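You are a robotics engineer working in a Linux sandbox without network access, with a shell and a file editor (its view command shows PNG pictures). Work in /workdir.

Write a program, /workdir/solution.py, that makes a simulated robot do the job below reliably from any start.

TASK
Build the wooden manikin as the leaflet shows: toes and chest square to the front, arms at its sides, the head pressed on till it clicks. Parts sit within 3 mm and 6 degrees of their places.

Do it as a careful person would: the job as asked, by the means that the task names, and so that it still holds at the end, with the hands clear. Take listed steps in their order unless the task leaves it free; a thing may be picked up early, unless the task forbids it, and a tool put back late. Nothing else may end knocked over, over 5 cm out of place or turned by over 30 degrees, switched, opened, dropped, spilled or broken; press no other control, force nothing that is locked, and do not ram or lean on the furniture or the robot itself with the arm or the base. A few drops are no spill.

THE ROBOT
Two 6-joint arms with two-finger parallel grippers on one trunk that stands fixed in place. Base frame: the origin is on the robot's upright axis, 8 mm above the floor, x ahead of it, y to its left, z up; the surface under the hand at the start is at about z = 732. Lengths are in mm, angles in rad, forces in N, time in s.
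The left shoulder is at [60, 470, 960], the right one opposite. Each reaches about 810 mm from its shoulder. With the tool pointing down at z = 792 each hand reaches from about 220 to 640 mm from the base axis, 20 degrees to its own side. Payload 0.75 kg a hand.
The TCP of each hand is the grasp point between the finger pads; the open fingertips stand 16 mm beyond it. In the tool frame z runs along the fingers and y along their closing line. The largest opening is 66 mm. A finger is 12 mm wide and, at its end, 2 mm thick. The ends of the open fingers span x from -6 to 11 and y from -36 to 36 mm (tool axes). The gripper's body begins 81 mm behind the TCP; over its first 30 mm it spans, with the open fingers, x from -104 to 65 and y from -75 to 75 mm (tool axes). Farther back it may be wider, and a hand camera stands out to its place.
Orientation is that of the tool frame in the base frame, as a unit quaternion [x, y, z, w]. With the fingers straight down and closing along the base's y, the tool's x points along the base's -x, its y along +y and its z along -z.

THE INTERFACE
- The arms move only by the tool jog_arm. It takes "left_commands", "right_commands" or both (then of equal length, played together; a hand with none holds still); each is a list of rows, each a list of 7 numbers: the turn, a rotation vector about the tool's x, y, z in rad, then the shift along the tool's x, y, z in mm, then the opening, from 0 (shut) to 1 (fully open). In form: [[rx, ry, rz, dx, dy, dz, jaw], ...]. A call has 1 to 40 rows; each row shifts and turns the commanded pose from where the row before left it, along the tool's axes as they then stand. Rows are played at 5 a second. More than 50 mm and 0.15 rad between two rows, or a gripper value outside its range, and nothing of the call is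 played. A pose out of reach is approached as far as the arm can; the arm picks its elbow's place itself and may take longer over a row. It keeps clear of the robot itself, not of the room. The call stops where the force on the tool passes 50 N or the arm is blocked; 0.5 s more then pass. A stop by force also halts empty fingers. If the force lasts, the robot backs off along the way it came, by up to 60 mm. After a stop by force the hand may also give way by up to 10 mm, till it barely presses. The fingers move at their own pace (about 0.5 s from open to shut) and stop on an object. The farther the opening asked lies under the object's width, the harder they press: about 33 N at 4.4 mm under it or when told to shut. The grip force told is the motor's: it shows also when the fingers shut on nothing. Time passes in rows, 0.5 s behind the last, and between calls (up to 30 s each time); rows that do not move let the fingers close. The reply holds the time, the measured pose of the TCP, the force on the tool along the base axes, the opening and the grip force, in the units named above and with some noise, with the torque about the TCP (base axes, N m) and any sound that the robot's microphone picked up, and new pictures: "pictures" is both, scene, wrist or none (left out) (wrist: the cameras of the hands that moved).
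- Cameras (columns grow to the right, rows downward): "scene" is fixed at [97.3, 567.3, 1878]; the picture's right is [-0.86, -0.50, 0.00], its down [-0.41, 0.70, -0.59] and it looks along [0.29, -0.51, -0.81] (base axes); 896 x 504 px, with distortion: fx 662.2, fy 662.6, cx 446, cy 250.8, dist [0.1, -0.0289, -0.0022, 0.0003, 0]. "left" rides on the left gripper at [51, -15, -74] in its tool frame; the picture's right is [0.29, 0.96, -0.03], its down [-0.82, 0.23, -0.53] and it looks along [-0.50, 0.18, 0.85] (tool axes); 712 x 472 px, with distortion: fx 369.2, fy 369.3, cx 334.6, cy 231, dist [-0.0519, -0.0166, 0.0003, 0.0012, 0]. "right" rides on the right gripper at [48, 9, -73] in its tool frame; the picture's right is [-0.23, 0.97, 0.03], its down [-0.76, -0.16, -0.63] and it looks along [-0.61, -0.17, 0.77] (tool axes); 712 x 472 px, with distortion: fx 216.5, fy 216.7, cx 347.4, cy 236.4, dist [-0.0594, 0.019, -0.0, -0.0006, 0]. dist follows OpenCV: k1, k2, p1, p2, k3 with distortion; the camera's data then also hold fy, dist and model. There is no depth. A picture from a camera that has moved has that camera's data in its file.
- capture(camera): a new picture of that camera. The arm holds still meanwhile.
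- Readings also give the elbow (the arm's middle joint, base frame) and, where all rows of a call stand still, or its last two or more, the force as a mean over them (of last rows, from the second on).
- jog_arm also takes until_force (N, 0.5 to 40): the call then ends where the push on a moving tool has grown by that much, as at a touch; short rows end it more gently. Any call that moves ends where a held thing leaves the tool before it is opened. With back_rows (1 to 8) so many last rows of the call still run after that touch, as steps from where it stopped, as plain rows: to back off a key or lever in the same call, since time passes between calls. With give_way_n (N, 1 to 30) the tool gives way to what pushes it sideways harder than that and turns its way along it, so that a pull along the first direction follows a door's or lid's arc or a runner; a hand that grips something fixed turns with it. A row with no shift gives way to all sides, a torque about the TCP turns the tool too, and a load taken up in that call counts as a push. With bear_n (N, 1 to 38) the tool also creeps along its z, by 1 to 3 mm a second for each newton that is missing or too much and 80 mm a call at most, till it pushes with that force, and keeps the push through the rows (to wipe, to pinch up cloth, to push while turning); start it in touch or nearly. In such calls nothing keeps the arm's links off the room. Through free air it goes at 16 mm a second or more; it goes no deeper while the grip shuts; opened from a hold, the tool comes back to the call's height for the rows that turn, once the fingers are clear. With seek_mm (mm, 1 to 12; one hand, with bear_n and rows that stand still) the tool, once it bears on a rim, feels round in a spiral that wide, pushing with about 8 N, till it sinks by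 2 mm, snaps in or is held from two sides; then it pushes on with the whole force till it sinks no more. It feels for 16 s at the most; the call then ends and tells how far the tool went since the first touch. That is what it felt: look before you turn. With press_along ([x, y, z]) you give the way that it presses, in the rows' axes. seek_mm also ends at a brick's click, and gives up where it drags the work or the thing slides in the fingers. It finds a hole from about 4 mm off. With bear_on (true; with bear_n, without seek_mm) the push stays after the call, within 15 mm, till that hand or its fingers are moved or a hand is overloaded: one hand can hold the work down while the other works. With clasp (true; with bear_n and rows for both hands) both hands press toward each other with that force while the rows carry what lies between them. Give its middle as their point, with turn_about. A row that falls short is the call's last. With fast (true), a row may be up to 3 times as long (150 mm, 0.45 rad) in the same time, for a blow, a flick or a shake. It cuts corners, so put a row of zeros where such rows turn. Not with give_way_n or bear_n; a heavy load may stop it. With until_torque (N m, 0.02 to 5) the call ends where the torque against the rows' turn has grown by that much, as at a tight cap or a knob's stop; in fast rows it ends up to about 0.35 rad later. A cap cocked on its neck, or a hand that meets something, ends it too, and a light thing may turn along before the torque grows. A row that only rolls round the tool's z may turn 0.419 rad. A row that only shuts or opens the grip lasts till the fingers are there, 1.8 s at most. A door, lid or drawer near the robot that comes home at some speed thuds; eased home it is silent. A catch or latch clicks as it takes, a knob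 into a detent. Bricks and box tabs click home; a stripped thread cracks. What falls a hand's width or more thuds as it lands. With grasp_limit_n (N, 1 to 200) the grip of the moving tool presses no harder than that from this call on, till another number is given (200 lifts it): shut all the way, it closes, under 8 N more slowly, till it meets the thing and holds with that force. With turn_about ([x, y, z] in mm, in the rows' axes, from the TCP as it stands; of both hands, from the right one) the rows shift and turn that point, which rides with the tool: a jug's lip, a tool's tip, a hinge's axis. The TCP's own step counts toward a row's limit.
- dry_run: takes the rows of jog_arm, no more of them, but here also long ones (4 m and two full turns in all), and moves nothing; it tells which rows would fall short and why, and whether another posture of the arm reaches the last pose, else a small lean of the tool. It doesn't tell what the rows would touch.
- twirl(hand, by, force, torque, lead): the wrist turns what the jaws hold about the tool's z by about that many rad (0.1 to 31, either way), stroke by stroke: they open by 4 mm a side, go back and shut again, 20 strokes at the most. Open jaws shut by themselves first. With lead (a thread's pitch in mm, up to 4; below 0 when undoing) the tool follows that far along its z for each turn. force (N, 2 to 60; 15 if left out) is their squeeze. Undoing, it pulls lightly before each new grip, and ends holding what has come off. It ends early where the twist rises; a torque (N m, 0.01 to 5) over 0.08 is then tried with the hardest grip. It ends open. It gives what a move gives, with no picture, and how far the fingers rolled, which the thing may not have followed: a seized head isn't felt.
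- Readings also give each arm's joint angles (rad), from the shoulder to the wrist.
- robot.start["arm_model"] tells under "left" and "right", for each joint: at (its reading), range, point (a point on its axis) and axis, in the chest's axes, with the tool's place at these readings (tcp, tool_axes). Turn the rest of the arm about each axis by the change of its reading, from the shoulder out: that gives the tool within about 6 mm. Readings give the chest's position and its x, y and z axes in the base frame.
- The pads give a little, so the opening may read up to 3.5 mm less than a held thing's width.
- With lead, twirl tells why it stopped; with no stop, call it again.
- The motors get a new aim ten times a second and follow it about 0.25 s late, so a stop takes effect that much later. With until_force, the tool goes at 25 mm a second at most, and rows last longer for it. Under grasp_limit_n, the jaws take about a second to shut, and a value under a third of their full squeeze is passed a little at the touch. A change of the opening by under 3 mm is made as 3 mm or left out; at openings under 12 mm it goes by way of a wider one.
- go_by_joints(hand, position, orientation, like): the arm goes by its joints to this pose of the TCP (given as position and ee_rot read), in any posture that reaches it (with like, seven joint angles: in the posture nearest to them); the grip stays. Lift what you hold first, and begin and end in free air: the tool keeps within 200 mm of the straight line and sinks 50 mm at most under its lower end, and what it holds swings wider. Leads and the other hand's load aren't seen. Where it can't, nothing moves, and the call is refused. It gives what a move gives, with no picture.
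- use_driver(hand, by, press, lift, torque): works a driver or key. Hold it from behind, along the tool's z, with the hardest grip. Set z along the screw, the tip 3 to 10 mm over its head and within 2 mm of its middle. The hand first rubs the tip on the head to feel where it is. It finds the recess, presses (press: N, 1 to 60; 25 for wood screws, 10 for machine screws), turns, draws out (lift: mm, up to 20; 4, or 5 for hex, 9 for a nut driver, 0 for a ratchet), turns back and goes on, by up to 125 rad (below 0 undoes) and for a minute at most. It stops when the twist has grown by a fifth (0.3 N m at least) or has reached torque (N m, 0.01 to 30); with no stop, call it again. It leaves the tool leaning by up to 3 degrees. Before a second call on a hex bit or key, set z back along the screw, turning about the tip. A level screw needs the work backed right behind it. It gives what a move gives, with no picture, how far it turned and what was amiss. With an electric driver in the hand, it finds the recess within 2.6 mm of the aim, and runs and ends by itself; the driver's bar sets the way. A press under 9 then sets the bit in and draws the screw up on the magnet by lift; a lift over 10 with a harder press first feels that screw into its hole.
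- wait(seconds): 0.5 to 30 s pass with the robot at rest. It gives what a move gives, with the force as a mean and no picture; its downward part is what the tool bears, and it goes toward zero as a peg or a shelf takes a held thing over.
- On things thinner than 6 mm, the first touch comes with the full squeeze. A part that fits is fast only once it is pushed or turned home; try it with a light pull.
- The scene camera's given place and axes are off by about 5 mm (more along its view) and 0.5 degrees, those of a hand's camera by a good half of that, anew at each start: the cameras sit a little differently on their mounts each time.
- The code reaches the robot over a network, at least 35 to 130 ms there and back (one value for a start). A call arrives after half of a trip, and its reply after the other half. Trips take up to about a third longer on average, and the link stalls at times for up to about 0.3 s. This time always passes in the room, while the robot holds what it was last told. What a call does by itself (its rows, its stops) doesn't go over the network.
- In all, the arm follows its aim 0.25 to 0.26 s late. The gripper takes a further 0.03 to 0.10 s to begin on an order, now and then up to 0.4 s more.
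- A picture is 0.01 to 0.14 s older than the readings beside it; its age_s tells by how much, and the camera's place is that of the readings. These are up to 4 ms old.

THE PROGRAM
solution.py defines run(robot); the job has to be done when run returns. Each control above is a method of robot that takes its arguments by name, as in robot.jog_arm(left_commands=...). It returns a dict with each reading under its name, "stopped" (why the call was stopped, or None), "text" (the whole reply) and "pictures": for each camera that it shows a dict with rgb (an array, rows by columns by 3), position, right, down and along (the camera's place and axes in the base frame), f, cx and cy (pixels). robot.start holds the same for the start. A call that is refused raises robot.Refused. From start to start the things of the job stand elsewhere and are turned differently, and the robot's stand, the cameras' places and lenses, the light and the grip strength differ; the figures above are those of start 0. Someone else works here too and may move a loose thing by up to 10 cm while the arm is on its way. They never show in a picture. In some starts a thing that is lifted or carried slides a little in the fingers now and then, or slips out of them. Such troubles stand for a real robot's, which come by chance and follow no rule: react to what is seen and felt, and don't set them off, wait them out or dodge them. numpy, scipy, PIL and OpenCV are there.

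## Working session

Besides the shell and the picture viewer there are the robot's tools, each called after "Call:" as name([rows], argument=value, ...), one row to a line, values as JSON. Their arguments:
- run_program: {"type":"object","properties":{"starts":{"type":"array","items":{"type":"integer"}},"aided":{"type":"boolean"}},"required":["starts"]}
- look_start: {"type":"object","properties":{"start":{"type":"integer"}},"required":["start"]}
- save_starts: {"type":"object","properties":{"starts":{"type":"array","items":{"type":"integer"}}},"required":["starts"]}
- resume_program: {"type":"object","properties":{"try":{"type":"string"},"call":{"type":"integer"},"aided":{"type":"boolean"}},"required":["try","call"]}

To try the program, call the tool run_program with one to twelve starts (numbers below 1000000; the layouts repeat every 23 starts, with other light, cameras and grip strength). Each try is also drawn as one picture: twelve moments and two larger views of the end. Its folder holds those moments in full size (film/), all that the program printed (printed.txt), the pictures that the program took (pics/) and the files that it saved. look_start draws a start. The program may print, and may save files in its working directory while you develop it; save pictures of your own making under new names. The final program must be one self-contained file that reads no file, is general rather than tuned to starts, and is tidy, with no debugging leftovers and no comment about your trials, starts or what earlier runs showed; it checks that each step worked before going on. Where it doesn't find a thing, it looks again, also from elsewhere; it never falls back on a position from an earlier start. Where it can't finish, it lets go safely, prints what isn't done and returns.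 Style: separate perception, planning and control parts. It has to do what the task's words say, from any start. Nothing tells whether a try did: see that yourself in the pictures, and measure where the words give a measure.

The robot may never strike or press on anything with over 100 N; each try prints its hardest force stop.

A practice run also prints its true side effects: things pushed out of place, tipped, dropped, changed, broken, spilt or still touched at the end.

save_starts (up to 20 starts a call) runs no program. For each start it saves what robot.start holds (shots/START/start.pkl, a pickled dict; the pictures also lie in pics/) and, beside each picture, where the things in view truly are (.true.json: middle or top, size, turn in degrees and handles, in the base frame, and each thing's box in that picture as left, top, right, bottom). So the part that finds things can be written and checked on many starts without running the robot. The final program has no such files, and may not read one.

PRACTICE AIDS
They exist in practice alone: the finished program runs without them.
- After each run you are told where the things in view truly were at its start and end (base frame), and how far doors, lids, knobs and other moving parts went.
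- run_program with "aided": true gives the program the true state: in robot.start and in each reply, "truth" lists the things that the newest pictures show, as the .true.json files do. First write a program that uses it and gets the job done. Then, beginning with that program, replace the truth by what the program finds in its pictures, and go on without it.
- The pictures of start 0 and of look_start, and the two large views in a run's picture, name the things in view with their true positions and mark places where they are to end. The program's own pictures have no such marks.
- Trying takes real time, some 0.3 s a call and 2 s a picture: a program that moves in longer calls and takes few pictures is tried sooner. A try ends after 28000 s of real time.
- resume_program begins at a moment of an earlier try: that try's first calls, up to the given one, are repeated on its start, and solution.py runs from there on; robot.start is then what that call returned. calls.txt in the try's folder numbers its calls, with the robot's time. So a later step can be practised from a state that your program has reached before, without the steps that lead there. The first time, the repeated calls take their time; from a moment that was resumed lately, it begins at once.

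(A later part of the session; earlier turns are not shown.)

Call:
run_program(starts=[117,129,130,131,133,135,137,119,122])

```text
start 117: the program crashed; ended at 404 s after 129 calls; force stops 0; side effects: none; picture: runs/021_start117/film.png
truly, at the start (base frame, mm): manikin plinth middle [318.0, -87.0, 824.0], turned 18.0 degrees; manikin shin middle [570.0, -83.0, 778.0], turned 115.0 degrees; manikin thigh middle [497.0, 149.0, 779.0], turned -72.0 degrees; manikin shin middle [616.0, -194.0, 747.0], turned -28.0 degrees; manikin thigh middle [473.0, -320.0, 779.0], turned -108.0 degrees; hip block middle [447.0, -21.0, 804.0], turned 105.0 degrees; waist ball middle [395.0, -178.0, 757.0], turned -111.0 degrees; chest block middle [341.0, 102.0, 774.0], turned -6.0 degrees; manikin arm middle [530.0, 132.0, 818.0], turned -90.0 degrees; manikin arm middle [510.0, -273.0, 818.0], turned -90.0 degrees; manikin head middle [496.0, -167.0, 772.0], turned -63.0 degrees; manikin board middle [438.0, -84.0, 809.0], turned -90.0 degrees; manikin leaflet middle [749.0, -120.0, 872.0], turned -96.0 degrees; teal t-shirt middle [610.0, -489.0, 775.0], its own corners (two of the hem, then the upper outer ends) [[550.0, -494.0, 744.0], [603.0, -487.0, 744.0], [647.0, -589.0, 744.0], [558.0, -413.0, 744.0]], the middle of its top edge [695.0, -496.0, 746.0], 19% lying open; shirt basket middle [608.0, -501.0, 768.0], turned -88.0 degrees; folded teal t-shirt middle [603.0, 359.0, 789.0]
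truly, at the end (base frame, mm): manikin plinth middle [318.0, -87.0, 824.0], turned 18.0 degrees; manikin shin middle [570.0, -83.0, 778.0], turned 115.0 degrees; manikin thigh middle [497.0, 149.0, 779.0], turned -72.0 degrees; manikin shin middle [616.0, -194.0, 747.0], turned -28.0 degrees; manikin thigh middle [473.0, -320.0, 779.0], turned -108.0 degrees; hip block middle [447.0, -21.0, 804.0], turned 105.0 degrees; waist ball middle [395.0, -178.0, 757.0], turned -111.0 degrees; chest block middle [341.0, 102.0, 774.0], turned -6.0 degrees; manikin arm middle [530.0, 132.0, 818.0], turned -90.0 degrees; manikin arm middle [510.0, -273.0, 818.0], turned -90.0 degrees; manikin head middle [496.0, -167.0, 772.0], turned -63.0 degrees; teal t-shirt middle [610.0, -489.0, 775.0], its own corners (two of the hem, then the upper outer ends) [[550.0, -494.0, 744.0], [603.0, -487.0, 744.0], [647.0, -589.0, 744.0], [558.0, -413.0, 744.0]], the middle of its top edge [695.0, -496.0, 746.0], 19% lying open; shirt basket middle [608.0, -501.0, 768.0], turned -88.0 degrees; folded teal t-shirt middle [603.0, 359.0, 789.0]; folded teal t-shirt middle [607.0, 354.0, 769.0]; red tape gun middle [529.0, 685.0, 768.0], turned 7.0 degrees
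Traceback (most recent call last):
  File "solution.py", line 798, in run
    go(rig,arm,q,wall,925);views.append(rig.look(arm))
    ~~^^^^^^^^^^^^^^^^^^^^
  File "solution.py", line 790, in go
    arm.travel(find_route(arm,q,Room(np.r_[pts,arm_points(rig.other(arm))],floor)));ERR.append(length((arm.pose-arm.chain.pose(q))[:3,3]))
    ~~~~~~~~~~^^^^^^^^^^^^^^^^^^^^^^^^^^^^^^^^^^^^^^^^^^^^^^^^^^^^^^^^^^^^^^^^^^^^^
  File "solution.py", line 668, in travel
    self.follow(stretch + stretch[-1:])
    ~~~~~~~~~~~^^^^^^^^^^^^^^^^^^^^^^^^
  File "solution.py", line 654, in follow
    self.send(aims)
    ~~~~~~~~~^^^^^^
  File "solution.py", line 637, in send
    raise Trouble(f"the {self.side} arm {reply['stopped']}")
<run_path>.Trouble: the right arm stopped in row 11 (right hand): the arm was blocked; the commanded pose is now the measured one

start 129: the program crashed; ended at 395 s after 128 calls; force stops 0; side effects: none; picture: runs/021_start129/film.png
truly, at the start (base frame, mm): manikin plinth middle [320.0, 32.0, 831.0], turned 84.0 degrees; manikin shin middle [530.0, -85.0, 787.0], turned 159.0 degrees; manikin thigh middle [561.0, 45.0, 788.0], turned 44.0 degrees; manikin shin middle [597.0, -208.0, 787.0], turned -95.0 degrees; manikin thigh middle [593.0, -19.0, 788.0], turned -49.0 degrees; hip block middle [343.0, -160.0, 813.0], turned 154.0 degrees; waist ball middle [480.0, -275.0, 766.0], turned 69.0 degrees; chest block middle [302.0, -270.0, 762.0], turned -47.0 degrees; manikin arm middle [563.0, 153.0, 827.0], turned -89.0 degrees; manikin arm middle [549.0, -247.0, 827.0], turned -89.0 degrees; manikin head middle [554.0, -152.0, 770.0], turned -55.0 degrees; manikin board middle [475.0, -61.0, 818.0], turned -89.0 degrees
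truly, at the end (base frame, mm): manikin plinth middle [320.0, 32.0, 831.0], turned 84.0 degrees; manikin shin middle [530.0, -85.0, 787.0], turned 159.0 degrees; manikin thigh middle [561.0, 45.0, 788.0], turned 44.0 degrees; manikin shin middle [597.0, -208.0, 787.0], turned -95.0 degrees; manikin thigh middle [593.0, -19.0, 788.0], turned -49.0 degrees; hip block middle [343.0, -160.0, 813.0], turned 154.0 degrees; waist ball middle [480.0, -275.0, 766.0], turned 69.0 degrees; chest block middle [302.0, -270.0, 762.0], turned -47.0 degrees; manikin arm middle [563.0, 153.0, 827.0], turned -89.0 degrees; manikin arm middle [549.0, -247.0, 827.0], turned -89.0 degrees; manikin head middle [554.0, -152.0, 770.0], turned -55.0 degrees; teal t-shirt middle [628.0, -462.0, 785.0], its own corners (two of the hem, then the upper outer ends) [[568.0, -465.0, 754.0], [621.0, -460.0, 754.0], [662.0, -563.0, 754.0], [579.0, -384.0, 754.0]], the middle of its top edge [713.0, -472.0, 756.0], 19% lying open; shirt basket middle [625.0, -474.0, 778.0], turned -90.0 degrees
Traceback (most recent call last):
  File "solution.py", line 798, in run
    go(rig,arm,q,wall,925);views.append(rig.look(arm))
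    ~~^^^^^^^^^^^^^^^^^^^^
  File "solution.py", line 790, in go
    arm.travel(find_route(arm,q,Room(np.r_[pts,arm_points(rig.other(arm))],floor)));ERR.append(length((arm.pose-arm.chain.pose(q))[:3,3]))
    ~~~~~~~~~~^^^^^^^^^^^^^^^^^^^^^^^^^^^^^^^^^^^^^^^^^^^^^^^^^^^^^^^^^^^^^^^^^^^^^
  File "solution.py", line 668, in travel
    self.follow(stretch + stretch[-1:])
    ~~~~~~~~~~~^^^^^^^^^^^^^^^^^^^^^^^^
  File "solution.py", line 654, in follow
    self.send(aims)
    ~~~~~~~~~^^^^^^
  File "solution.py", line 637, in send
    raise Trouble(f"the {self.side} arm {reply['stopped']}")
<run_path>.Trouble: the right arm stopped in row 13 (right hand): the arm was blocked (hand on something outside); the commanded pose is now the measured one

start 130: the program crashed; ended at 410 s after 129 calls; force stops 0; side effects: none; picture: runs/021_start130/film.png
truly, at the start (base frame, mm): manikin plinth middle [324.0, -135.0, 807.0], turned -159.0 degrees; manikin shin middle [621.0, 123.0, 750.0], turned -61.0 degrees; manikin thigh middle [416.0, 129.0, 769.0], turned 53.0 degrees; manikin shin middle [396.0, 45.0, 768.0], turned -156.0 degrees; manikin thigh middle [569.0, -337.0, 759.0], turned 114.0 degrees; hip block middle [284.0, 185.0, 782.0], turned 121.0 degrees; waist ball middle [357.0, 160.0, 748.0], turned -7.0 degrees; chest block middle [519.0, 67.0, 764.0], turned 115.0 degrees; manikin arm middle [514.0, 168.0, 804.0], turned -80.0 degrees; manikin arm middle [557.0, -200.0, 804.0], turned -80.0 degrees; manikin head middle [548.0, -140.0, 751.0], turned 121.0 degrees; manikin board middle [464.0, -40.0, 796.0], turned -81.0 degrees
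truly, at the end (base frame, mm): manikin plinth middle [324.0, -135.0, 807.0], turned -159.0 degrees; manikin shin middle [621.0, 123.0, 750.0], turned -61.0 degrees; manikin thigh middle [416.0, 129.0, 769.0], turned 53.0 degrees; manikin shin middle [396.0, 45.0, 768.0], turned -156.0 degrees; manikin thigh middle [569.0, -337.0, 759.0], turned 114.0 degrees; hip block middle [284.0, 185.0, 782.0], turned 121.0 degrees; waist ball middle [357.0, 160.0, 748.0], turned -7.0 degrees; chest block middle [519.0, 67.0, 764.0], turned 115.0 degrees; manikin arm middle [514.0, 168.0, 804.0], turned -80.0 degrees; manikin arm middle [557.0, -200.0, 804.0], turned -80.0 degrees; manikin head middle [548.0, -140.0, 751.0], turned 121.0 degrees; folded teal t-shirt middle [567.0, 380.0, 782.0]; folded teal t-shirt middle [570.0, 374.0, 762.0]; teal t-shirt middle [651.0, -483.0, 768.0], its own corners (two of the hem, then the upper outer ends) [[591.0, -490.0, 737.0], [644.0, -480.0, 737.0], [693.0, -580.0, 737.0], [595.0, -409.0, 737.0]], the middle of its top edge [736.0, -485.0, 739.0], 19% lying open; folded teal t-shirt middle [572.0, 383.0, 742.0]; shirt basket middle [649.0, -494.0, 760.0], turned -85.0 degrees
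Traceback (most recent call last):
  File "solution.py", line 798, in run
    go(rig,arm,q,wall,925);views.append(rig.look(arm))
    ~~^^^^^^^^^^^^^^^^^^^^
  File "solution.py", line 790, in go
    arm.travel(find_route(arm,q,Room(np.r_[pts,arm_points(rig.other(arm))],floor)));ERR.append(length((arm.pose-arm.chain.pose(q))[:3,3]))
    ~~~~~~~~~~^^^^^^^^^^^^^^^^^^^^^^^^^^^^^^^^^^^^^^^^^^^^^^^^^^^^^^^^^^^^^^^^^^^^^
  File "solution.py", line 668, in travel
    self.follow(stretch + stretch[-1:])
    ~~~~~~~~~~~^^^^^^^^^^^^^^^^^^^^^^^^
  File "solution.py", line 654, in follow
    self.send(aims)
    ~~~~~~~~~^^^^^^
  File "solution.py", line 637, in send
    raise Trouble(f"the {self.side} arm {reply['stopped']}")
<run_path>.Trouble: the right arm stopped in row 40 (right hand): the arm was blocked (forearm on something outside); the commanded pose is now the measured one

start 131: the program crashed; ended at 381 s after 125 calls; force stops 0; side effects: none; picture: runs/021_start131/film.png
truly, at the start (base frame, mm): manikin plinth middle [333.0, -163.0, 818.0], turned -179.0 degrees; manikin shin middle [436.0, -216.0, 772.0], turned -152.0 degrees; manikin thigh middle [586.0, -105.0, 773.0], turned 47.0 degrees; manikin shin middle [362.0, -6.0, 772.0], turned -53.0 degrees; manikin thigh middle [543.0, -263.0, 773.0], turned 58.0 degrees; hip block middle [485.0, -170.0, 798.0], turned -89.0 degrees; waist ball middle [556.0, -226.0, 752.0], turned -111.0 degrees; chest block middle [403.0, 128.0, 747.0], turned 166.0 degrees; manikin arm middle [585.0, 20.0, 811.0], turned -101.0 degrees; manikin arm middle [491.0, -364.0, 811.0], turned -101.0 degrees; manikin head middle [468.0, -285.0, 766.0], turned 2.0 degrees; manikin board middle [457.0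, -170.0, 802.0], turned -101.0 degrees
truly, at the end (base frame, mm): manikin plinth middle [333.0, -163.0, 818.0], turned -179.0 degrees; manikin shin middle [436.0, -216.0, 772.0], turned -152.0 degrees; manikin thigh middle [586.0, -105.0, 773.0], turned 47.0 degrees; manikin shin middle [362.0, -6.0, 772.0], turned -53.0 degrees; manikin thigh middle [543.0, -263.0, 773.0], turned 58.0 degrees; hip block middle [485.0, -170.0, 798.0], turned -89.0 degrees; waist ball middle [556.0, -226.0, 752.0], turned -111.0 degrees; chest block middle [403.0, 128.0, 747.0], turned 166.0 degrees; manikin arm middle [585.0, 20.0, 811.0], turned -101.0 degrees; manikin arm middle [491.0, -364.0, 811.0], turned -101.0 degrees; manikin head middle [468.0, -285.0, 766.0], turned 2.0 degrees; teal t-shirt middle [570.0, -613.0, 771.0], its own corners (two of the hem, then the upper outer ends) [[510.0, -610.0, 740.0], [564.0, -610.0, 740.0], [594.0, -717.0, 740.0], [529.0, -531.0, 740.0]], the middle of its top edge [654.0, -631.0, 742.0], 19% lying open; shirt basket middle [567.0, -624.0, 767.0], turned -96.0 degrees; manikin board middle [457.0, -170.0, 802.0], turned -101.0 degrees
truly, parts that move: brown carton right bottom flap turns from 90 (shut) to 0 (open) degrees: -0 at the start, -0 to -0 on the way, -0 at the end; brown carton back wall turns from 90 (shut) to 0 (open) degrees: 178 at the start, 178 to 178 on the way, 178 at the end; brown carton back bottom flap turns from 90 (shut) to 0 (open) degrees: 0 at the start, 0 to 0 on the way, 0 at the end
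Traceback (most recent call last):
  File "solution.py", line 733, in call
    reply = getattr(self.robot, name)(**arguments)
Refused: it found no way there; nothing moved

The above exception was the direct cause of the following exception:

Traceback (most recent call last):
  File "solution.py", line 798, in run
    go(rig,arm,q,wall,925);views.append(rig.look(arm))
    ~~^^^^^^^^^^^^^^^^^^^^
  File "solution.py", line 790, in go
    arm.travel(find_route(arm,q,Room(np.r_[pts,arm_points(rig.other(arm))],floor)));ERR.append(length((arm.pose-arm.chain.pose(q))[:3,3]))
    ~~~~~~~~~~^^^^^^^^^^^^^^^^^^^^^^^^^^^^^^^^^^^^^^^^^^^^^^^^^^^^^^^^^^^^^^^^^^^^^
  File "solution.py", line 670, in travel
    self.anchor(path[-1])
    ~~~~~~~~~~~^^^^^^^^^^
  File "solution.py", line 616, in anchor
    self.rig.call("go_by_joints", hand=self.side, position=pose[:3, 3].tolist(),
    ~~~~~~~~~~~~~^^^^^^^^^^^^^^^^^^^^^^^^^^^^^^^^^^^^^^^^^^^^^^^^^^^^^^^^^^^^^^^
  File "solution.py", line 735, in call
    raise Trouble(f"{name} was refused: {refusal}") from refusal
<run_path>.Trouble: go_by_joints was refused: it found no way there; nothing moved

start 133: the program ran to its end; ended at 431 s after 135 calls; force stops 0; side effects: none; picture: runs/021_start133/film.png
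truly, at the start (base frame, mm): manikin plinth middle [332.0, -81.0, 817.0], turned -1.0 degrees; manikin shin middle [645.0, -216.0, 742.0], turned -152.0 degrees; manikin thigh middle [619.0, 132.0, 763.0], turned -79.0 degrees; manikin shin middle [575.0, 13.0, 772.0], turned 59.0 degrees; manikin thigh middle [430.0, -320.0, 773.0], turned -96.0 degrees; hip block middle [369.0, 105.0, 798.0], turned -125.0 degrees; waist ball middle [556.0, -389.0, 741.0], turned -165.0 degrees; chest block middle [559.0, -155.0, 768.0], turned -136.0 degrees; manikin arm middle [570.0, 86.0, 811.0], turned -95.0 degrees; manikin arm middle [514.0, -305.0, 811.0], turned -95.0 degrees; manikin head middle [501.0, -224.0, 766.0], turned 85.0 degrees; manikin board middle [461.0, -115.0, 802.0], turned -95.0 degrees; brown carton right bottom flap middle [534.0, 837.0, 738.0], turned to -0.0 degrees (shut 90.0, open 0.0); red tape gun middle [644.0, 628.0, 763.0], turned 0.0 degrees; brown carton back bottom flap middle [533.0, 872.0, 745.0], turned to 0.0 degrees (shut 90.0, open 0.0); brown carton right wall middle [619.0, 829.0, 738.0], turned to 2.0 degrees (shut 90.0, open 0.0)
truly, at the end (base frame, mm): manikin plinth middle [332.0, -81.0, 817.0], turned -1.0 degrees; manikin shin middle [645.0, -216.0, 742.0], turned -152.0 degrees; manikin thigh middle [619.0, 132.0, 763.0], turned -79.0 degrees; manikin shin middle [575.0, 13.0, 772.0], turned 59.0 degrees; manikin thigh middle [430.0, -320.0, 773.0], turned -96.0 degrees; hip block middle [369.0, 105.0, 798.0], turned -125.0 degrees; waist ball middle [556.0, -389.0, 741.0], turned -165.0 degrees; chest block middle [559.0, -155.0, 768.0], turned -136.0 degrees; manikin arm middle [570.0, 86.0, 811.0], turned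 -95.0 degrees; manikin arm middle [514.0, -305.0, 811.0], turned -95.0 degrees; manikin head middle [501.0, -224.0, 766.0], turned 85.0 degrees; teal t-shirt middle [580.0, -547.0, 770.0], its own corners (two of the hem, then the upper outer ends) [[519.0, -544.0, 739.0], [573.0, -544.0, 739.0], [605.0, -650.0, 739.0], [537.0, -465.0, 739.0]], the middle of its top edge [663.0, -564.0, 741.0], 19% lying open; shirt basket middle [576.0, -558.0, 764.0], turned -95.0 degrees
truly, parts that move: brown carton right bottom flap turns from 90 (shut) to 0 (open) degrees: -0 at the start, -0 to -0 on the way, -0 at the end; brown carton back bottom flap turns from 90 (shut) to 0 (open) degrees: 0 at the start, 0 to 0 on the way, 0 at the end; brown carton right wall turns from 90 (shut) to 0 (open) degrees: 2 at the start, 2 to 2 on the way, 2 at the end
35 294 6
[ 1.6   3.85 15.58]

start 135: the program crashed; ended at 372 s after 122 calls; force stops 0; side effects: none; picture: runs/021_start135/film.png
truly, at the start (base frame, mm): manikin plinth middle [448.0, -10.0, 832.0], turned -103.0 degrees; manikin shin middle [491.0, 79.0, 785.0], turned -5.0 degrees; manikin thigh middle [501.0, 230.0, 786.0], turned 1.0 degrees; manikin shin middle [319.0, -83.0, 754.0], turned 3.0 degrees; manikin thigh middle [545.0, -247.0, 786.0], turned -38.0 degrees; hip block middle [385.0, 234.0, 812.0], turned -164.0 degrees; waist ball middle [355.0, 154.0, 754.0], turned -128.0 degrees; chest block middle [613.0, -182.0, 781.0], turned -92.0 degrees; manikin arm middle [600.0, 202.0, 825.0], turned -93.0 degrees; manikin arm middle [560.0, -203.0, 825.0], turned -93.0 degrees; manikin head middle [525.0, -190.0, 767.0], turned 32.0 degrees; manikin board middle [497.0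, -10.0, 816.0], turned -93.0 degrees; folded teal t-shirt middle [687.0, 413.0, 796.0]; folded teal t-shirt middle [682.0, 410.0, 776.0]
truly, at the end (base frame, mm): manikin plinth middle [448.0, -10.0, 832.0], turned -103.0 degrees; manikin shin middle [491.0, 79.0, 785.0], turned -5.0 degrees; manikin thigh middle [501.0, 230.0, 786.0], turned 1.0 degrees; manikin shin middle [319.0, -83.0, 754.0], turned 3.0 degrees; manikin thigh middle [545.0, -247.0, 786.0], turned -38.0 degrees; hip block middle [385.0, 234.0, 812.0], turned -164.0 degrees; waist ball middle [355.0, 154.0, 754.0], turned -128.0 degrees; chest block middle [613.0, -182.0, 781.0], turned -92.0 degrees; manikin arm middle [600.0, 202.0, 825.0], turned -93.0 degrees; manikin arm middle [560.0, -203.0, 825.0], turned -93.0 degrees; manikin head middle [525.0, -190.0, 767.0], turned 32.0 degrees; manikin board middle [497.0, -10.0, 816.0], turned -93.0 degrees
Traceback (most recent call last):
  File "solution.py", line 798, in run
    go(rig,arm,q,wall,925);views.append(rig.look(arm))
    ~~^^^^^^^^^^^^^^^^^^^^
  File "solution.py", line 790, in go
    arm.travel(find_route(arm,q,Room(np.r_[pts,arm_points(rig.other(arm))],floor)));ERR.append(length((arm.pose-arm.chain.pose(q))[:3,3]))
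    ~~~~~~~~~~^^^^^^^^^^^^^^^^^^^^^^^^^^^^^^^^^^^^^^^^^^^^^^^^^^^^^^^^^^^^^^^^^^^^^
  File "solution.py", line 668, in travel
    self.follow(stretch + stretch[-1:])
    ~~~~~~~~~~~^^^^^^^^^^^^^^^^^^^^^^^^
  File "solution.py", line 654, in follow
    self.send(aims)
    ~~~~~~~~~^^^^^^
  File "solution.py", line 637, in send
    raise Trouble(f"the {self.side} arm {reply['stopped']}")
<run_path>.Trouble: the right arm stopped in row 12 (right hand): the arm was blocked; the commanded pose is now the measured one

start 137: the program ran to its end; ended at 440 s after 136 calls; force stops 0; side effects: none; picture: runs/021_start137/film.png
truly, at the start (base frame, mm): manikin plinth middle [299.0, -104.0, 821.0], turned -75.0 degrees; manikin shin middle [543.0, -211.0, 780.0], turned -143.0 degrees; manikin thigh middle [451.0, 87.0, 781.0], turned 156.0 degrees; manikin shin middle [438.0, -237.0, 780.0], turned 87.0 degrees; manikin thigh middle [361.0, -236.0, 781.0], turned -38.0 degrees; hip block middle [603.0, 35.0, 795.0], turned 82.0 degrees; waist ball middle [444.0, -76.0, 761.0], turned 79.0 degrees; chest block middle [431.0, -393.0, 756.0], turned -5.0 degrees; manikin arm middle [548.0, 57.0, 817.0], turned -95.0 degrees; manikin arm middle [497.0, -314.0, 817.0], turned -95.0 degrees; manikin head middle [473.0, -284.0, 764.0], turned 17.0 degrees; manikin board middle [446.0, -135.0, 809.0], turned -95.0 degrees; teal t-shirt middle [596.0, -551.0, 781.0], its own corners (two of the hem, then the upper outer ends) [[536.0, -551.0, 750.0], [590.0, -548.0, 749.0], [626.0, -653.0, 749.0], [550.0, -471.0, 749.0]], the middle of its top edge [681.0, -564.0, 751.0], 19% lying open
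truly, at the end (base frame, mm): manikin plinth middle [299.0, -104.0, 821.0], turned -75.0 degrees; manikin shin middle [543.0, -211.0, 780.0], turned -143.0 degrees; manikin thigh middle [451.0, 87.0, 781.0], turned 156.0 degrees; manikin shin middle [438.0, -237.0, 780.0], turned 87.0 degrees; manikin thigh middle [361.0, -236.0, 781.0], turned -38.0 degrees; hip block middle [603.0, 35.0, 795.0], turned 82.0 degrees; waist ball middle [444.0, -76.0, 761.0], turned 79.0 degrees; chest block middle [431.0, -393.0, 756.0], turned -5.0 degrees; manikin arm middle [548.0, 57.0, 817.0], turned -95.0 degrees; manikin arm middle [497.0, -314.0, 817.0], turned -95.0 degrees; manikin head middle [473.0, -284.0, 764.0], turned 17.0 degrees; teal t-shirt middle [596.0, -551.0, 781.0], its own corners (two of the hem, then the upper outer ends) [[536.0, -551.0, 750.0], [590.0, -548.0, 749.0], [626.0, -653.0, 749.0], [550.0, -471.0, 749.0]], the middle of its top edge [681.0, -564.0, 751.0], 19% lying open; shirt basket middle [593.0, -562.0, 772.0], turned -92.0 degrees
35 306 6
[ 1.3   2.54 19.42]

start 119: the program crashed; ended at 404 s after 129 calls; force stops 0; side effects: none; picture: runs/021_start119/film.png
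truly, at the start (base frame, mm): manikin plinth middle [322.0, -105.0, 820.0], turned -32.0 degrees; manikin shin middle [416.0, 73.0, 774.0], turned -133.0 degrees; manikin thigh middle [337.0, 152.0, 775.0], turned -2.0 degrees; manikin shin middle [607.0, -329.0, 763.0], turned -2.0 degrees; manikin thigh middle [467.0, -322.0, 775.0], turned 95.0 degrees; hip block middle [563.0, 50.0, 800.0], turned -101.0 degrees; waist ball middle [355.0, -299.0, 753.0], turned -165.0 degrees; chest block middle [559.0, -160.0, 770.0], turned 97.0 degrees; manikin arm middle [527.0, 137.0, 814.0], turned -87.0 degrees; manikin arm middle [527.0, -268.0, 814.0], turned -87.0 degrees; manikin head middle [497.0, -202.0, 768.0], turned -111.0 degrees; manikin board middle [446.0, -83.0, 804.0], turned -87.0 degrees
truly, at the end (base frame, mm): manikin plinth middle [322.0, -105.0, 820.0], turned -32.0 degrees; manikin shin middle [416.0, 73.0, 774.0], turned -133.0 degrees; manikin thigh middle [337.0, 152.0, 775.0], turned -2.0 degrees; manikin shin middle [607.0, -329.0, 763.0], turned -2.0 degrees; manikin thigh middle [467.0, -322.0, 775.0], turned 95.0 degrees; hip block middle [563.0, 50.0, 800.0], turned -101.0 degrees; waist ball middle [355.0, -299.0, 753.0], turned -165.0 degrees; chest block middle [559.0, -160.0, 770.0], turned 97.0 degrees; manikin arm middle [527.0, 137.0, 814.0], turned -87.0 degrees; manikin arm middle [527.0, -268.0, 814.0], turned -87.0 degrees; manikin head middle [497.0, -202.0, 768.0], turned -111.0 degrees; teal t-shirt middle [608.0, -504.0, 771.0], its own corners (two of the hem, then the upper outer ends) [[548.0, -507.0, 740.0], [601.0, -502.0, 740.0], [642.0, -605.0, 740.0], [558.0, -426.0, 740.0]], the middle of its top edge [693.0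, -514.0, 742.0], 19% lying open; shirt basket middle [605.0, -516.0, 765.0], turned -90.0 degrees; folded teal t-shirt middle [592.0, 380.0, 785.0]; folded teal t-shirt middle [592.0, 374.0, 765.0]; folded teal t-shirt middle [596.0, 382.0, 745.0]
Traceback (most recent call last):
  File "solution.py", line 798, in run
    go(rig,arm,q,wall,925);views.append(rig.look(arm))
    ~~^^^^^^^^^^^^^^^^^^^^
  File "solution.py", line 790, in go
    arm.travel(find_route(arm,q,Room(np.r_[pts,arm_points(rig.other(arm))],floor)));ERR.append(length((arm.pose-arm.chain.pose(q))[:3,3]))
    ~~~~~~~~~~^^^^^^^^^^^^^^^^^^^^^^^^^^^^^^^^^^^^^^^^^^^^^^^^^^^^^^^^^^^^^^^^^^^^^
  File "solution.py", line 668, in travel
    self.follow(stretch + stretch[-1:])
    ~~~~~~~~~~~^^^^^^^^^^^^^^^^^^^^^^^^
  File "solution.py", line 654, in follow
    self.send(aims)
    ~~~~~~~~~^^^^^^
  File "solution.py", line 637, in send
    raise Trouble(f"the {self.side} arm {reply['stopped']}")
<run_path>.Trouble: the right arm stopped in row 40 (right hand): the arm was blocked (forearm on something outside); the commanded pose is now the measured one

start 122: the program crashed; ended at 394 s after 129 calls; force stops 0; side effects: none; picture: runs/021_start122/film.png
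truly, at the start (base frame, mm): manikin plinth middle [417.0, 3.0, 824.0], turned -88.0 degrees; manikin shin middle [558.0, 25.0, 775.0], turned 108.0 degrees; manikin thigh middle [483.0, 148.0, 776.0], turned -74.0 degrees; manikin shin middle [611.0, -121.0, 775.0], turned -156.0 degrees; manikin thigh middle [488.0, -312.0, 776.0], turned 87.0 degrees; hip block middle [631.0, -59.0, 802.0], turned 114.0 degrees; waist ball middle [525.0, -274.0, 753.0], turned -129.0 degrees; chest block middle [396.0, 173.0, 771.0], turned 66.0 degrees; manikin arm middle [607.0, 162.0, 817.0], turned -92.0 degrees; manikin arm middle [571.0, -262.0, 817.0], turned -92.0 degrees; manikin head middle [529.0, -170.0, 756.0], turned 159.0 degrees; manikin board middle [503.0, -62.0, 807.0], turned -92.0 degrees
truly, at the end (base frame, mm): manikin plinth middle [417.0, 3.0, 824.0], turned -88.0 degrees; manikin shin middle [558.0, 25.0, 775.0], turned 108.0 degrees; manikin thigh middle [483.0, 148.0, 776.0], turned -74.0 degrees; manikin shin middle [611.0, -121.0, 775.0], turned -156.0 degrees; manikin thigh middle [488.0, -312.0, 776.0], turned 87.0 degrees; hip block middle [631.0, -59.0, 802.0], turned 114.0 degrees; waist ball middle [525.0, -274.0, 753.0], turned -129.0 degrees; chest block middle [396.0, 173.0, 771.0], turned 66.0 degrees; manikin arm middle [607.0, 162.0, 817.0], turned -92.0 degrees; manikin arm middle [571.0, -262.0, 817.0], turned -92.0 degrees; manikin head middle [529.0, -170.0, 756.0], turned 159.0 degrees
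Traceback (most recent call last):
  File "solution.py", line 798, in run
    go(rig,arm,q,wall,925);views.append(rig.look(arm))
    ~~^^^^^^^^^^^^^^^^^^^^
  File "solution.py", line 790, in go
    arm.travel(find_route(arm,q,Room(np.r_[pts,arm_points(rig.other(arm))],floor)));ERR.append(length((arm.pose-arm.chain.pose(q))[:3,3]))
    ~~~~~~~~~~^^^^^^^^^^^^^^^^^^^^^^^^^^^^^^^^^^^^^^^^^^^^^^^^^^^^^^^^^^^^^^^^^^^^^
  File "solution.py", line 668, in travel
    self.follow(stretch + stretch[-1:])
    ~~~~~~~~~~~^^^^^^^^^^^^^^^^^^^^^^^^
  File "solution.py", line 654, in follow
    self.send(aims)
    ~~~~~~~~~^^^^^^
  File "solution.py", line 637, in send
    raise Trouble(f"the {self.side} arm {reply['stopped']}")
<run_path>.Trouble: the right arm stopped in row 6 (right hand): the arm was blocked (hand on something outside); the commanded pose is now the measured one
```

```bash
cd /workdir && ls src tmp | head -80 && cat src/00_head.py src/10_kinematics.py src/20_shapes.py
```

```text
src:
00_head.py
10_kinematics.py
20_shapes.py
30_views.py
40_planning.py
50_control.py
dev_common.py
e10.py
e11.py
e7.py
e8.py
e9.py
x_base.py

tmp:
__pycache__
a1.py
a2.py
ba.py
ba1.pkl
ba12.pkl
ba17.pkl
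ba2.py
dev.py
fake.py
g1.py
g2.py
g3.py
g4.py
g5.py
g6.py
k2.py
k3.py
k3_0.txt
k3_1.txt
k4.py
k5.py
kfit.py
kin0.py
lib.py
m1.png
mont.py
p1.py
plot.py
t_cal.py
truth.py
v1.py
"""Builds the wooden manikin with two arms.

The program calibrates both arms from their own pictures, finds the board, the plinth and the
parts by fitting their shapes to those pictures, and then threads one part after the other onto
its pin while the free hand watches from the side.

Sections: geometry, kinematics, shapes, perception, planning, control, the job.
Lengths are in mm and angles in rad; a pose is a 4 x 4 matrix in the base frame.
"""
import functools
import itertools
from dataclasses import dataclass, field

import cv2
import numpy as np
from scipy import ndimage
from scipy.optimize import linear_sum_assignment
from scipy.spatial import ConvexHull, cKDTree
from scipy.spatial.transform import Rotation

SIDES = ("left", "right")
UP = np.array([0.0, 0.0, 1.0])
DEG = np.pi / 180


class Trouble(Exception):
    """A step did not work out; the message tells what was seen or felt."""


# ======================================================================================
# Geometry
# ======================================================================================

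def unit(v):
    v = np.asarray(v, float)
    return v / np.maximum(np.linalg.norm(v, axis=-1, keepdims=True), 1e-12)


def length(v):
    return np.linalg.norm(v, axis=-1)


def angle_between(a, b):
    return np.arccos(np.clip(np.sum(unit(a) * unit(b), axis=-1), -1, 1))


def wrap(angle, period=2 * np.pi):
    return (angle + period / 2) % period - period / 2


def about(axis, angle):
    """Rotation matrices about the coordinate axis 0, 1 or 2."""
    angle = np.asarray(angle, float)
    i, j = (axis + 1) % 3, (axis + 2) % 3
    out = np.zeros(angle.shape + (3, 3))
    out[..., axis, axis] = 1
    out[..., i, i] = out[..., j, j] = np.cos(angle)
    out[..., j, i] = np.sin(angle)
    out[..., i, j] = -np.sin(angle)
    return out


def rotation(vector):
    return cv2.Rodrigues(np.array(vector, float))[0]


def rotation_vector(matrix):
    return Rotation.from_matrix(matrix).as_rotvec()


def swing(a, b):
    """The smallest rotation that takes direction a to direction b."""
    return rotation(unit(np.cross(a, b)) * angle_between(a, b))


def pose_of(turn=np.eye(3), place=(0, 0, 0)):
    turn, place = np.asarray(turn, float), np.asarray(place, float)
    out = np.zeros(np.broadcast_shapes(turn.shape[:-2], place.shape[:-1]) + (4, 4))
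    out[..., :3, :3], out[..., :3, 3], out[..., 3, 3] = turn, place, 1
    return out


def shift(offset):
    return pose_of(place=offset)


def spin(angle):
    return pose_of(about(2, angle))


def pointing(azimuth, pitch, roll):
    """Tool poses that point along an azimuth and down by a pitch; at roll 0 the camera is below."""
    return pose_of(about(2, azimuth) @ about(1, np.pi / 2 + np.asarray(pitch)) @ about(2, roll))


def combinations_of(*values):
    return [column.ravel() for column in np.meshgrid(*values, indexing="ij")]


def full_turn(count):
    return np.arange(count) * 2 * np.pi / count


def inverse(pose):
    back = np.swapaxes(pose[..., :3, :3], -1, -2)
    return pose_of(back, -(back @ pose[..., :3, 3:])[..., 0])


def apply(pose, points):
    """Points given in a pose's frame, in the outer frame; a stack of poses gives a stack."""
    if pose.ndim == 2:
        return points @ pose[:3, :3].T + pose[:3, 3]
    return points @ np.swapaxes(pose[..., :3, :3], -1, -2) + pose[..., None, :3, 3]


def nudged(pose, twist):
    """A pose turned about its own origin and shifted, both in base axes."""
    return pose_of(rotation(twist[:3]) @ pose[:3, :3], pose[:3, 3] + twist[3:])


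def twist_between(start, end):
    return np.r_[rotation_vector(end[:3, :3] @ start[:3, :3].T), end[:3, 3] - start[:3, 3]]


def heading(pose):
    return np.arctan2(pose[1, 0], pose[0, 0])


def straight_line(start, end, step, turn=0.05):
    """Poses from just after start to end, at most one step and one turn apart."""
    twist = twist_between(start, end)
    count = max(1, int(np.ceil(max(length(twist[3:]) / step, length(twist[:3]) / turn))))
    return np.array([nudged(start, twist * (k + 1) / count) for k in range(count)])


# ======================================================================================
# Kinematics
# ======================================================================================

class Chain:
    """One arm: waist, shoulder, elbow and a three-joint wrist.

    Joint values are those that the motors read. The true angles differ from them by constant
    offsets, and the arm's foot stands a little off its place. The calibration finds both;
    "read" poses leave them out, as the robot itself does.
    """
    MOTORS = [0, 1, 3, 4, 5, 6]

    def __init__(self, model, chest):
        points = np.array(model["point"], float) + chest
        hand = np.sign(model["axis"][0][2])
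        self.signs = np.array([hand, 1, 1, hand, 1, hand])
        self.low, self.high = np.sort(np.array(model["range"])[self.MOTORS].T * self.signs, axis=0)
        self.shoulder = points[1]
        self.upper = length(points[3] - points[1])
        self.fore = length(points[5] - points[3])
        self.tool = length(np.array(model["tcp"]) + chest - points[5])
        self.crank = model["at"][3] - angle_between(points[3] - points[1], points[5] - points[3])
        self.offsets, self.foot = np.zeros(6), np.eye(4)

    def correct(self, offsets, twist):
        self.offsets = offsets.copy()
        self.foot = nudged(shift(self.shoulder), twist) @ shift(-self.shoulder)

    def from_reading(self, angles):
        return np.array(angles, float)[self.MOTORS] * self.signs

    def to_reading(self, q):
        return np.insert(q * self.signs, 2, 0.0).tolist()

    def read_frames(self, q):
        """Upper arm, forearm and tool; each link reaches along its frame's z."""
        waist = about(2, q[..., 0])
        upper, fore = waist @ about(1, q[..., 1] + self.crank), waist @ about(1, q[..., 1] + q[..., 2])
        tool = fore @ about(2, q[..., 3]) @ about(1, q[..., 4]) @ about(2, q[..., 5])
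        elbow = self.shoulder + self.upper * upper[..., 2]
        tcp = elbow + self.fore * fore[..., 2] + self.tool * tool[..., 2]
        return pose_of(upper, self.shoulder), pose_of(fore, elbow), pose_of(tool, tcp)

    def frames(self, q):
        return [self.foot @ frame for frame in self.read_frames(q + self.offsets)]

    def read_pose(self, q):
        return self.read_frames(q)[2]

    def pose(self, q):
        return self.foot @ self.read_pose(q + self.offsets)

    def jacobian(self, q, point=(0, 0, 0)):
        """Turn of the tool and shift of a point in the tool's frame, for each joint (6 x 6)."""
        _, fore, tool = self.read_frames(q)
        wrist = apply(fore, UP * self.fore)
        axes = np.array([UP, fore[:3, 1], fore[:3, 1], fore[:3, 2], (fore @ spin(q[3]))[:3, 1], tool[:3, 2]])
        pivots = np.array([self.shoulder, self.shoulder, fore[:3, 3], wrist, wrist, wrist])
        return np.vstack([axes.T, np.cross(axes, apply(tool, np.asarray(point)) - pivots).T])

    def solve_read(self, pose, bend):
        """Joint values for read poses, with the wrist bent to one side (+1 or -1); else NaN."""
        wrist = pose[..., :3, 3] - self.tool * pose[..., :3, 2] - self.shoulder
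        cosine = (length(wrist) ** 2 - self.upper ** 2 - self.fore ** 2) / (2 * self.upper * self.fore)
        fold = np.where(np.abs(cosine) < 1, np.arccos(np.clip(cosine, -1, 1)), np.nan)
        waist = np.arctan2(wrist[..., 1], wrist[..., 0])
        shoulder = (np.arctan2(length(wrist[..., :2]), wrist[..., 2]) - self.crank
                    - np.arctan2(self.fore * np.sin(fold), self.upper + self.fore * np.cos(fold)))
        elbow = fold + self.crank
        rest = np.swapaxes(about(2, waist) @ about(1, shoulder + elbow), -1, -2) @ pose[..., :3, :3]
        return np.stack([waist, shoulder, elbow,
                         np.arctan2(bend * rest[..., 1, 2], bend * rest[..., 0, 2]),
                         bend * np.arccos(np.clip(rest[..., 2, 2], -1, 1)),
                         np.arctan2(bend * rest[..., 2, 1], -bend * rest[..., 2, 0])], axis=-1)

    def solve(self, pose, bend):
        return self.solve_read(inverse(self.foot) @ pose, bend) - self.offsets

    def solve_near(self, pose, q):
        """The solution for one pose that lies nearest to q."""
        return min((self.solve(pose, bend) for bend in (1, -1)), key=lambda s: np.abs(s - q).sum())

    def within_limits(self, q, margin=0.06):
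        stretched = q[..., 2] < self.crank + 0.22 + margin
        return np.all((q > self.low + margin) & (q < self.high - margin), axis=-1) & ~stretched


# ======================================================================================
# Shapes
# ======================================================================================

class Solid:
    """A convex body."""

    def __init__(self, corners):
        hull = ConvexHull(corners)
        self.corners, self.triangles = hull.points[hull.vertices], hull.points[hull.simplices]
        planes = np.unique(hull.equations.round(4), axis=0)
        self.normals, self.levels = planes[:, :3], planes[:, 3]
        self.middle = (self.corners.min(axis=0) + self.corners.max(axis=0)) / 2
        self.radius = length(self.corners - self.middle).max()

    def distance(self, points):
        """How far points are outside; near edges it tells a little less than the truth."""
        return (points @ self.normals.T + self.levels).max(axis=-1)

    def hides(self, eye, points, margin):
        """Which points lie in or behind the body, grown by a margin, as seen from the eye."""
        rays = points - eye
        near = length(np.cross(unit(rays), self.middle - eye)) < self.radius + 2 * abs(margin)
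        if near.any():
            slope = rays[near] @ self.normals.T + 1e-12
            crossing = (margin - self.normals @ eye - self.levels) / slope
            enters = np.where(slope < 0, crossing, 0).max(axis=1, initial=0)
            near[near] = enters < np.where(slope > 0, crossing, 1).min(axis=1, initial=1)
        return near

    def skin(self, spacing):
        """Points all over the surface."""
        points = [self.corners]
        for a, b, c in self.triangles:
            steps = np.linspace(0, 1, 2 + int(1.5 * length([a - b, b - c, c - a]).max() / spacing))
            u, v = combinations_of(steps, steps)
            points.append((a + np.outer(u, b - a) + np.outer(v, c - a))[u + v < 1.001])
        return thinned(np.concatenate(points), spacing)


def thinned(points, spacing):
    return points[np.unique(np.floor(points / spacing) @ [1, 1e4, 1e8], return_index=True)[1]]


def block(x, y, z):
    return Solid(np.array(list(itertools.product(x, y, z)), float))


FULL_OPENING = 66.0
FINGER_SECTIONS = [((-1.5, 9.5), (0, 2), 15.5), ((-25, 21), (1.5, 21.5), -40),
                   ((-34, 25), (2, 24), -58), ((-25, 18), (2, 24), -85)]
PALM = [block((-36, 32), (-75, 75), (-135, -70)), block((-115, -30), (-26, 26), (-140, -85)),
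        block((-45, 45), (-45, 45), (-235, -135))]
LINK = [block((-45, 45), (-45, 45), (z, z + 120)) for z in (-50, 70, 190)]


@functools.lru_cache(maxsize=None)
def fingers(width):
    return [Solid(np.array([(x, side * (width / 2 + y), z) for xs, ys, z in FINGER_SECTIONS for x in xs for y in ys]))
            for side in (1, -1)]


@functools.lru_cache(maxsize=None)
def camera_housing(x, y, z):
    return block((20, x + 16), (y - 14, y + 14), (z - 24, z + 10))


def hand_back(mount):
    """The hand without its fingers, in the tool's frame."""
    return PALM + [camera_housing(*mount[:3, 3].round())]
```

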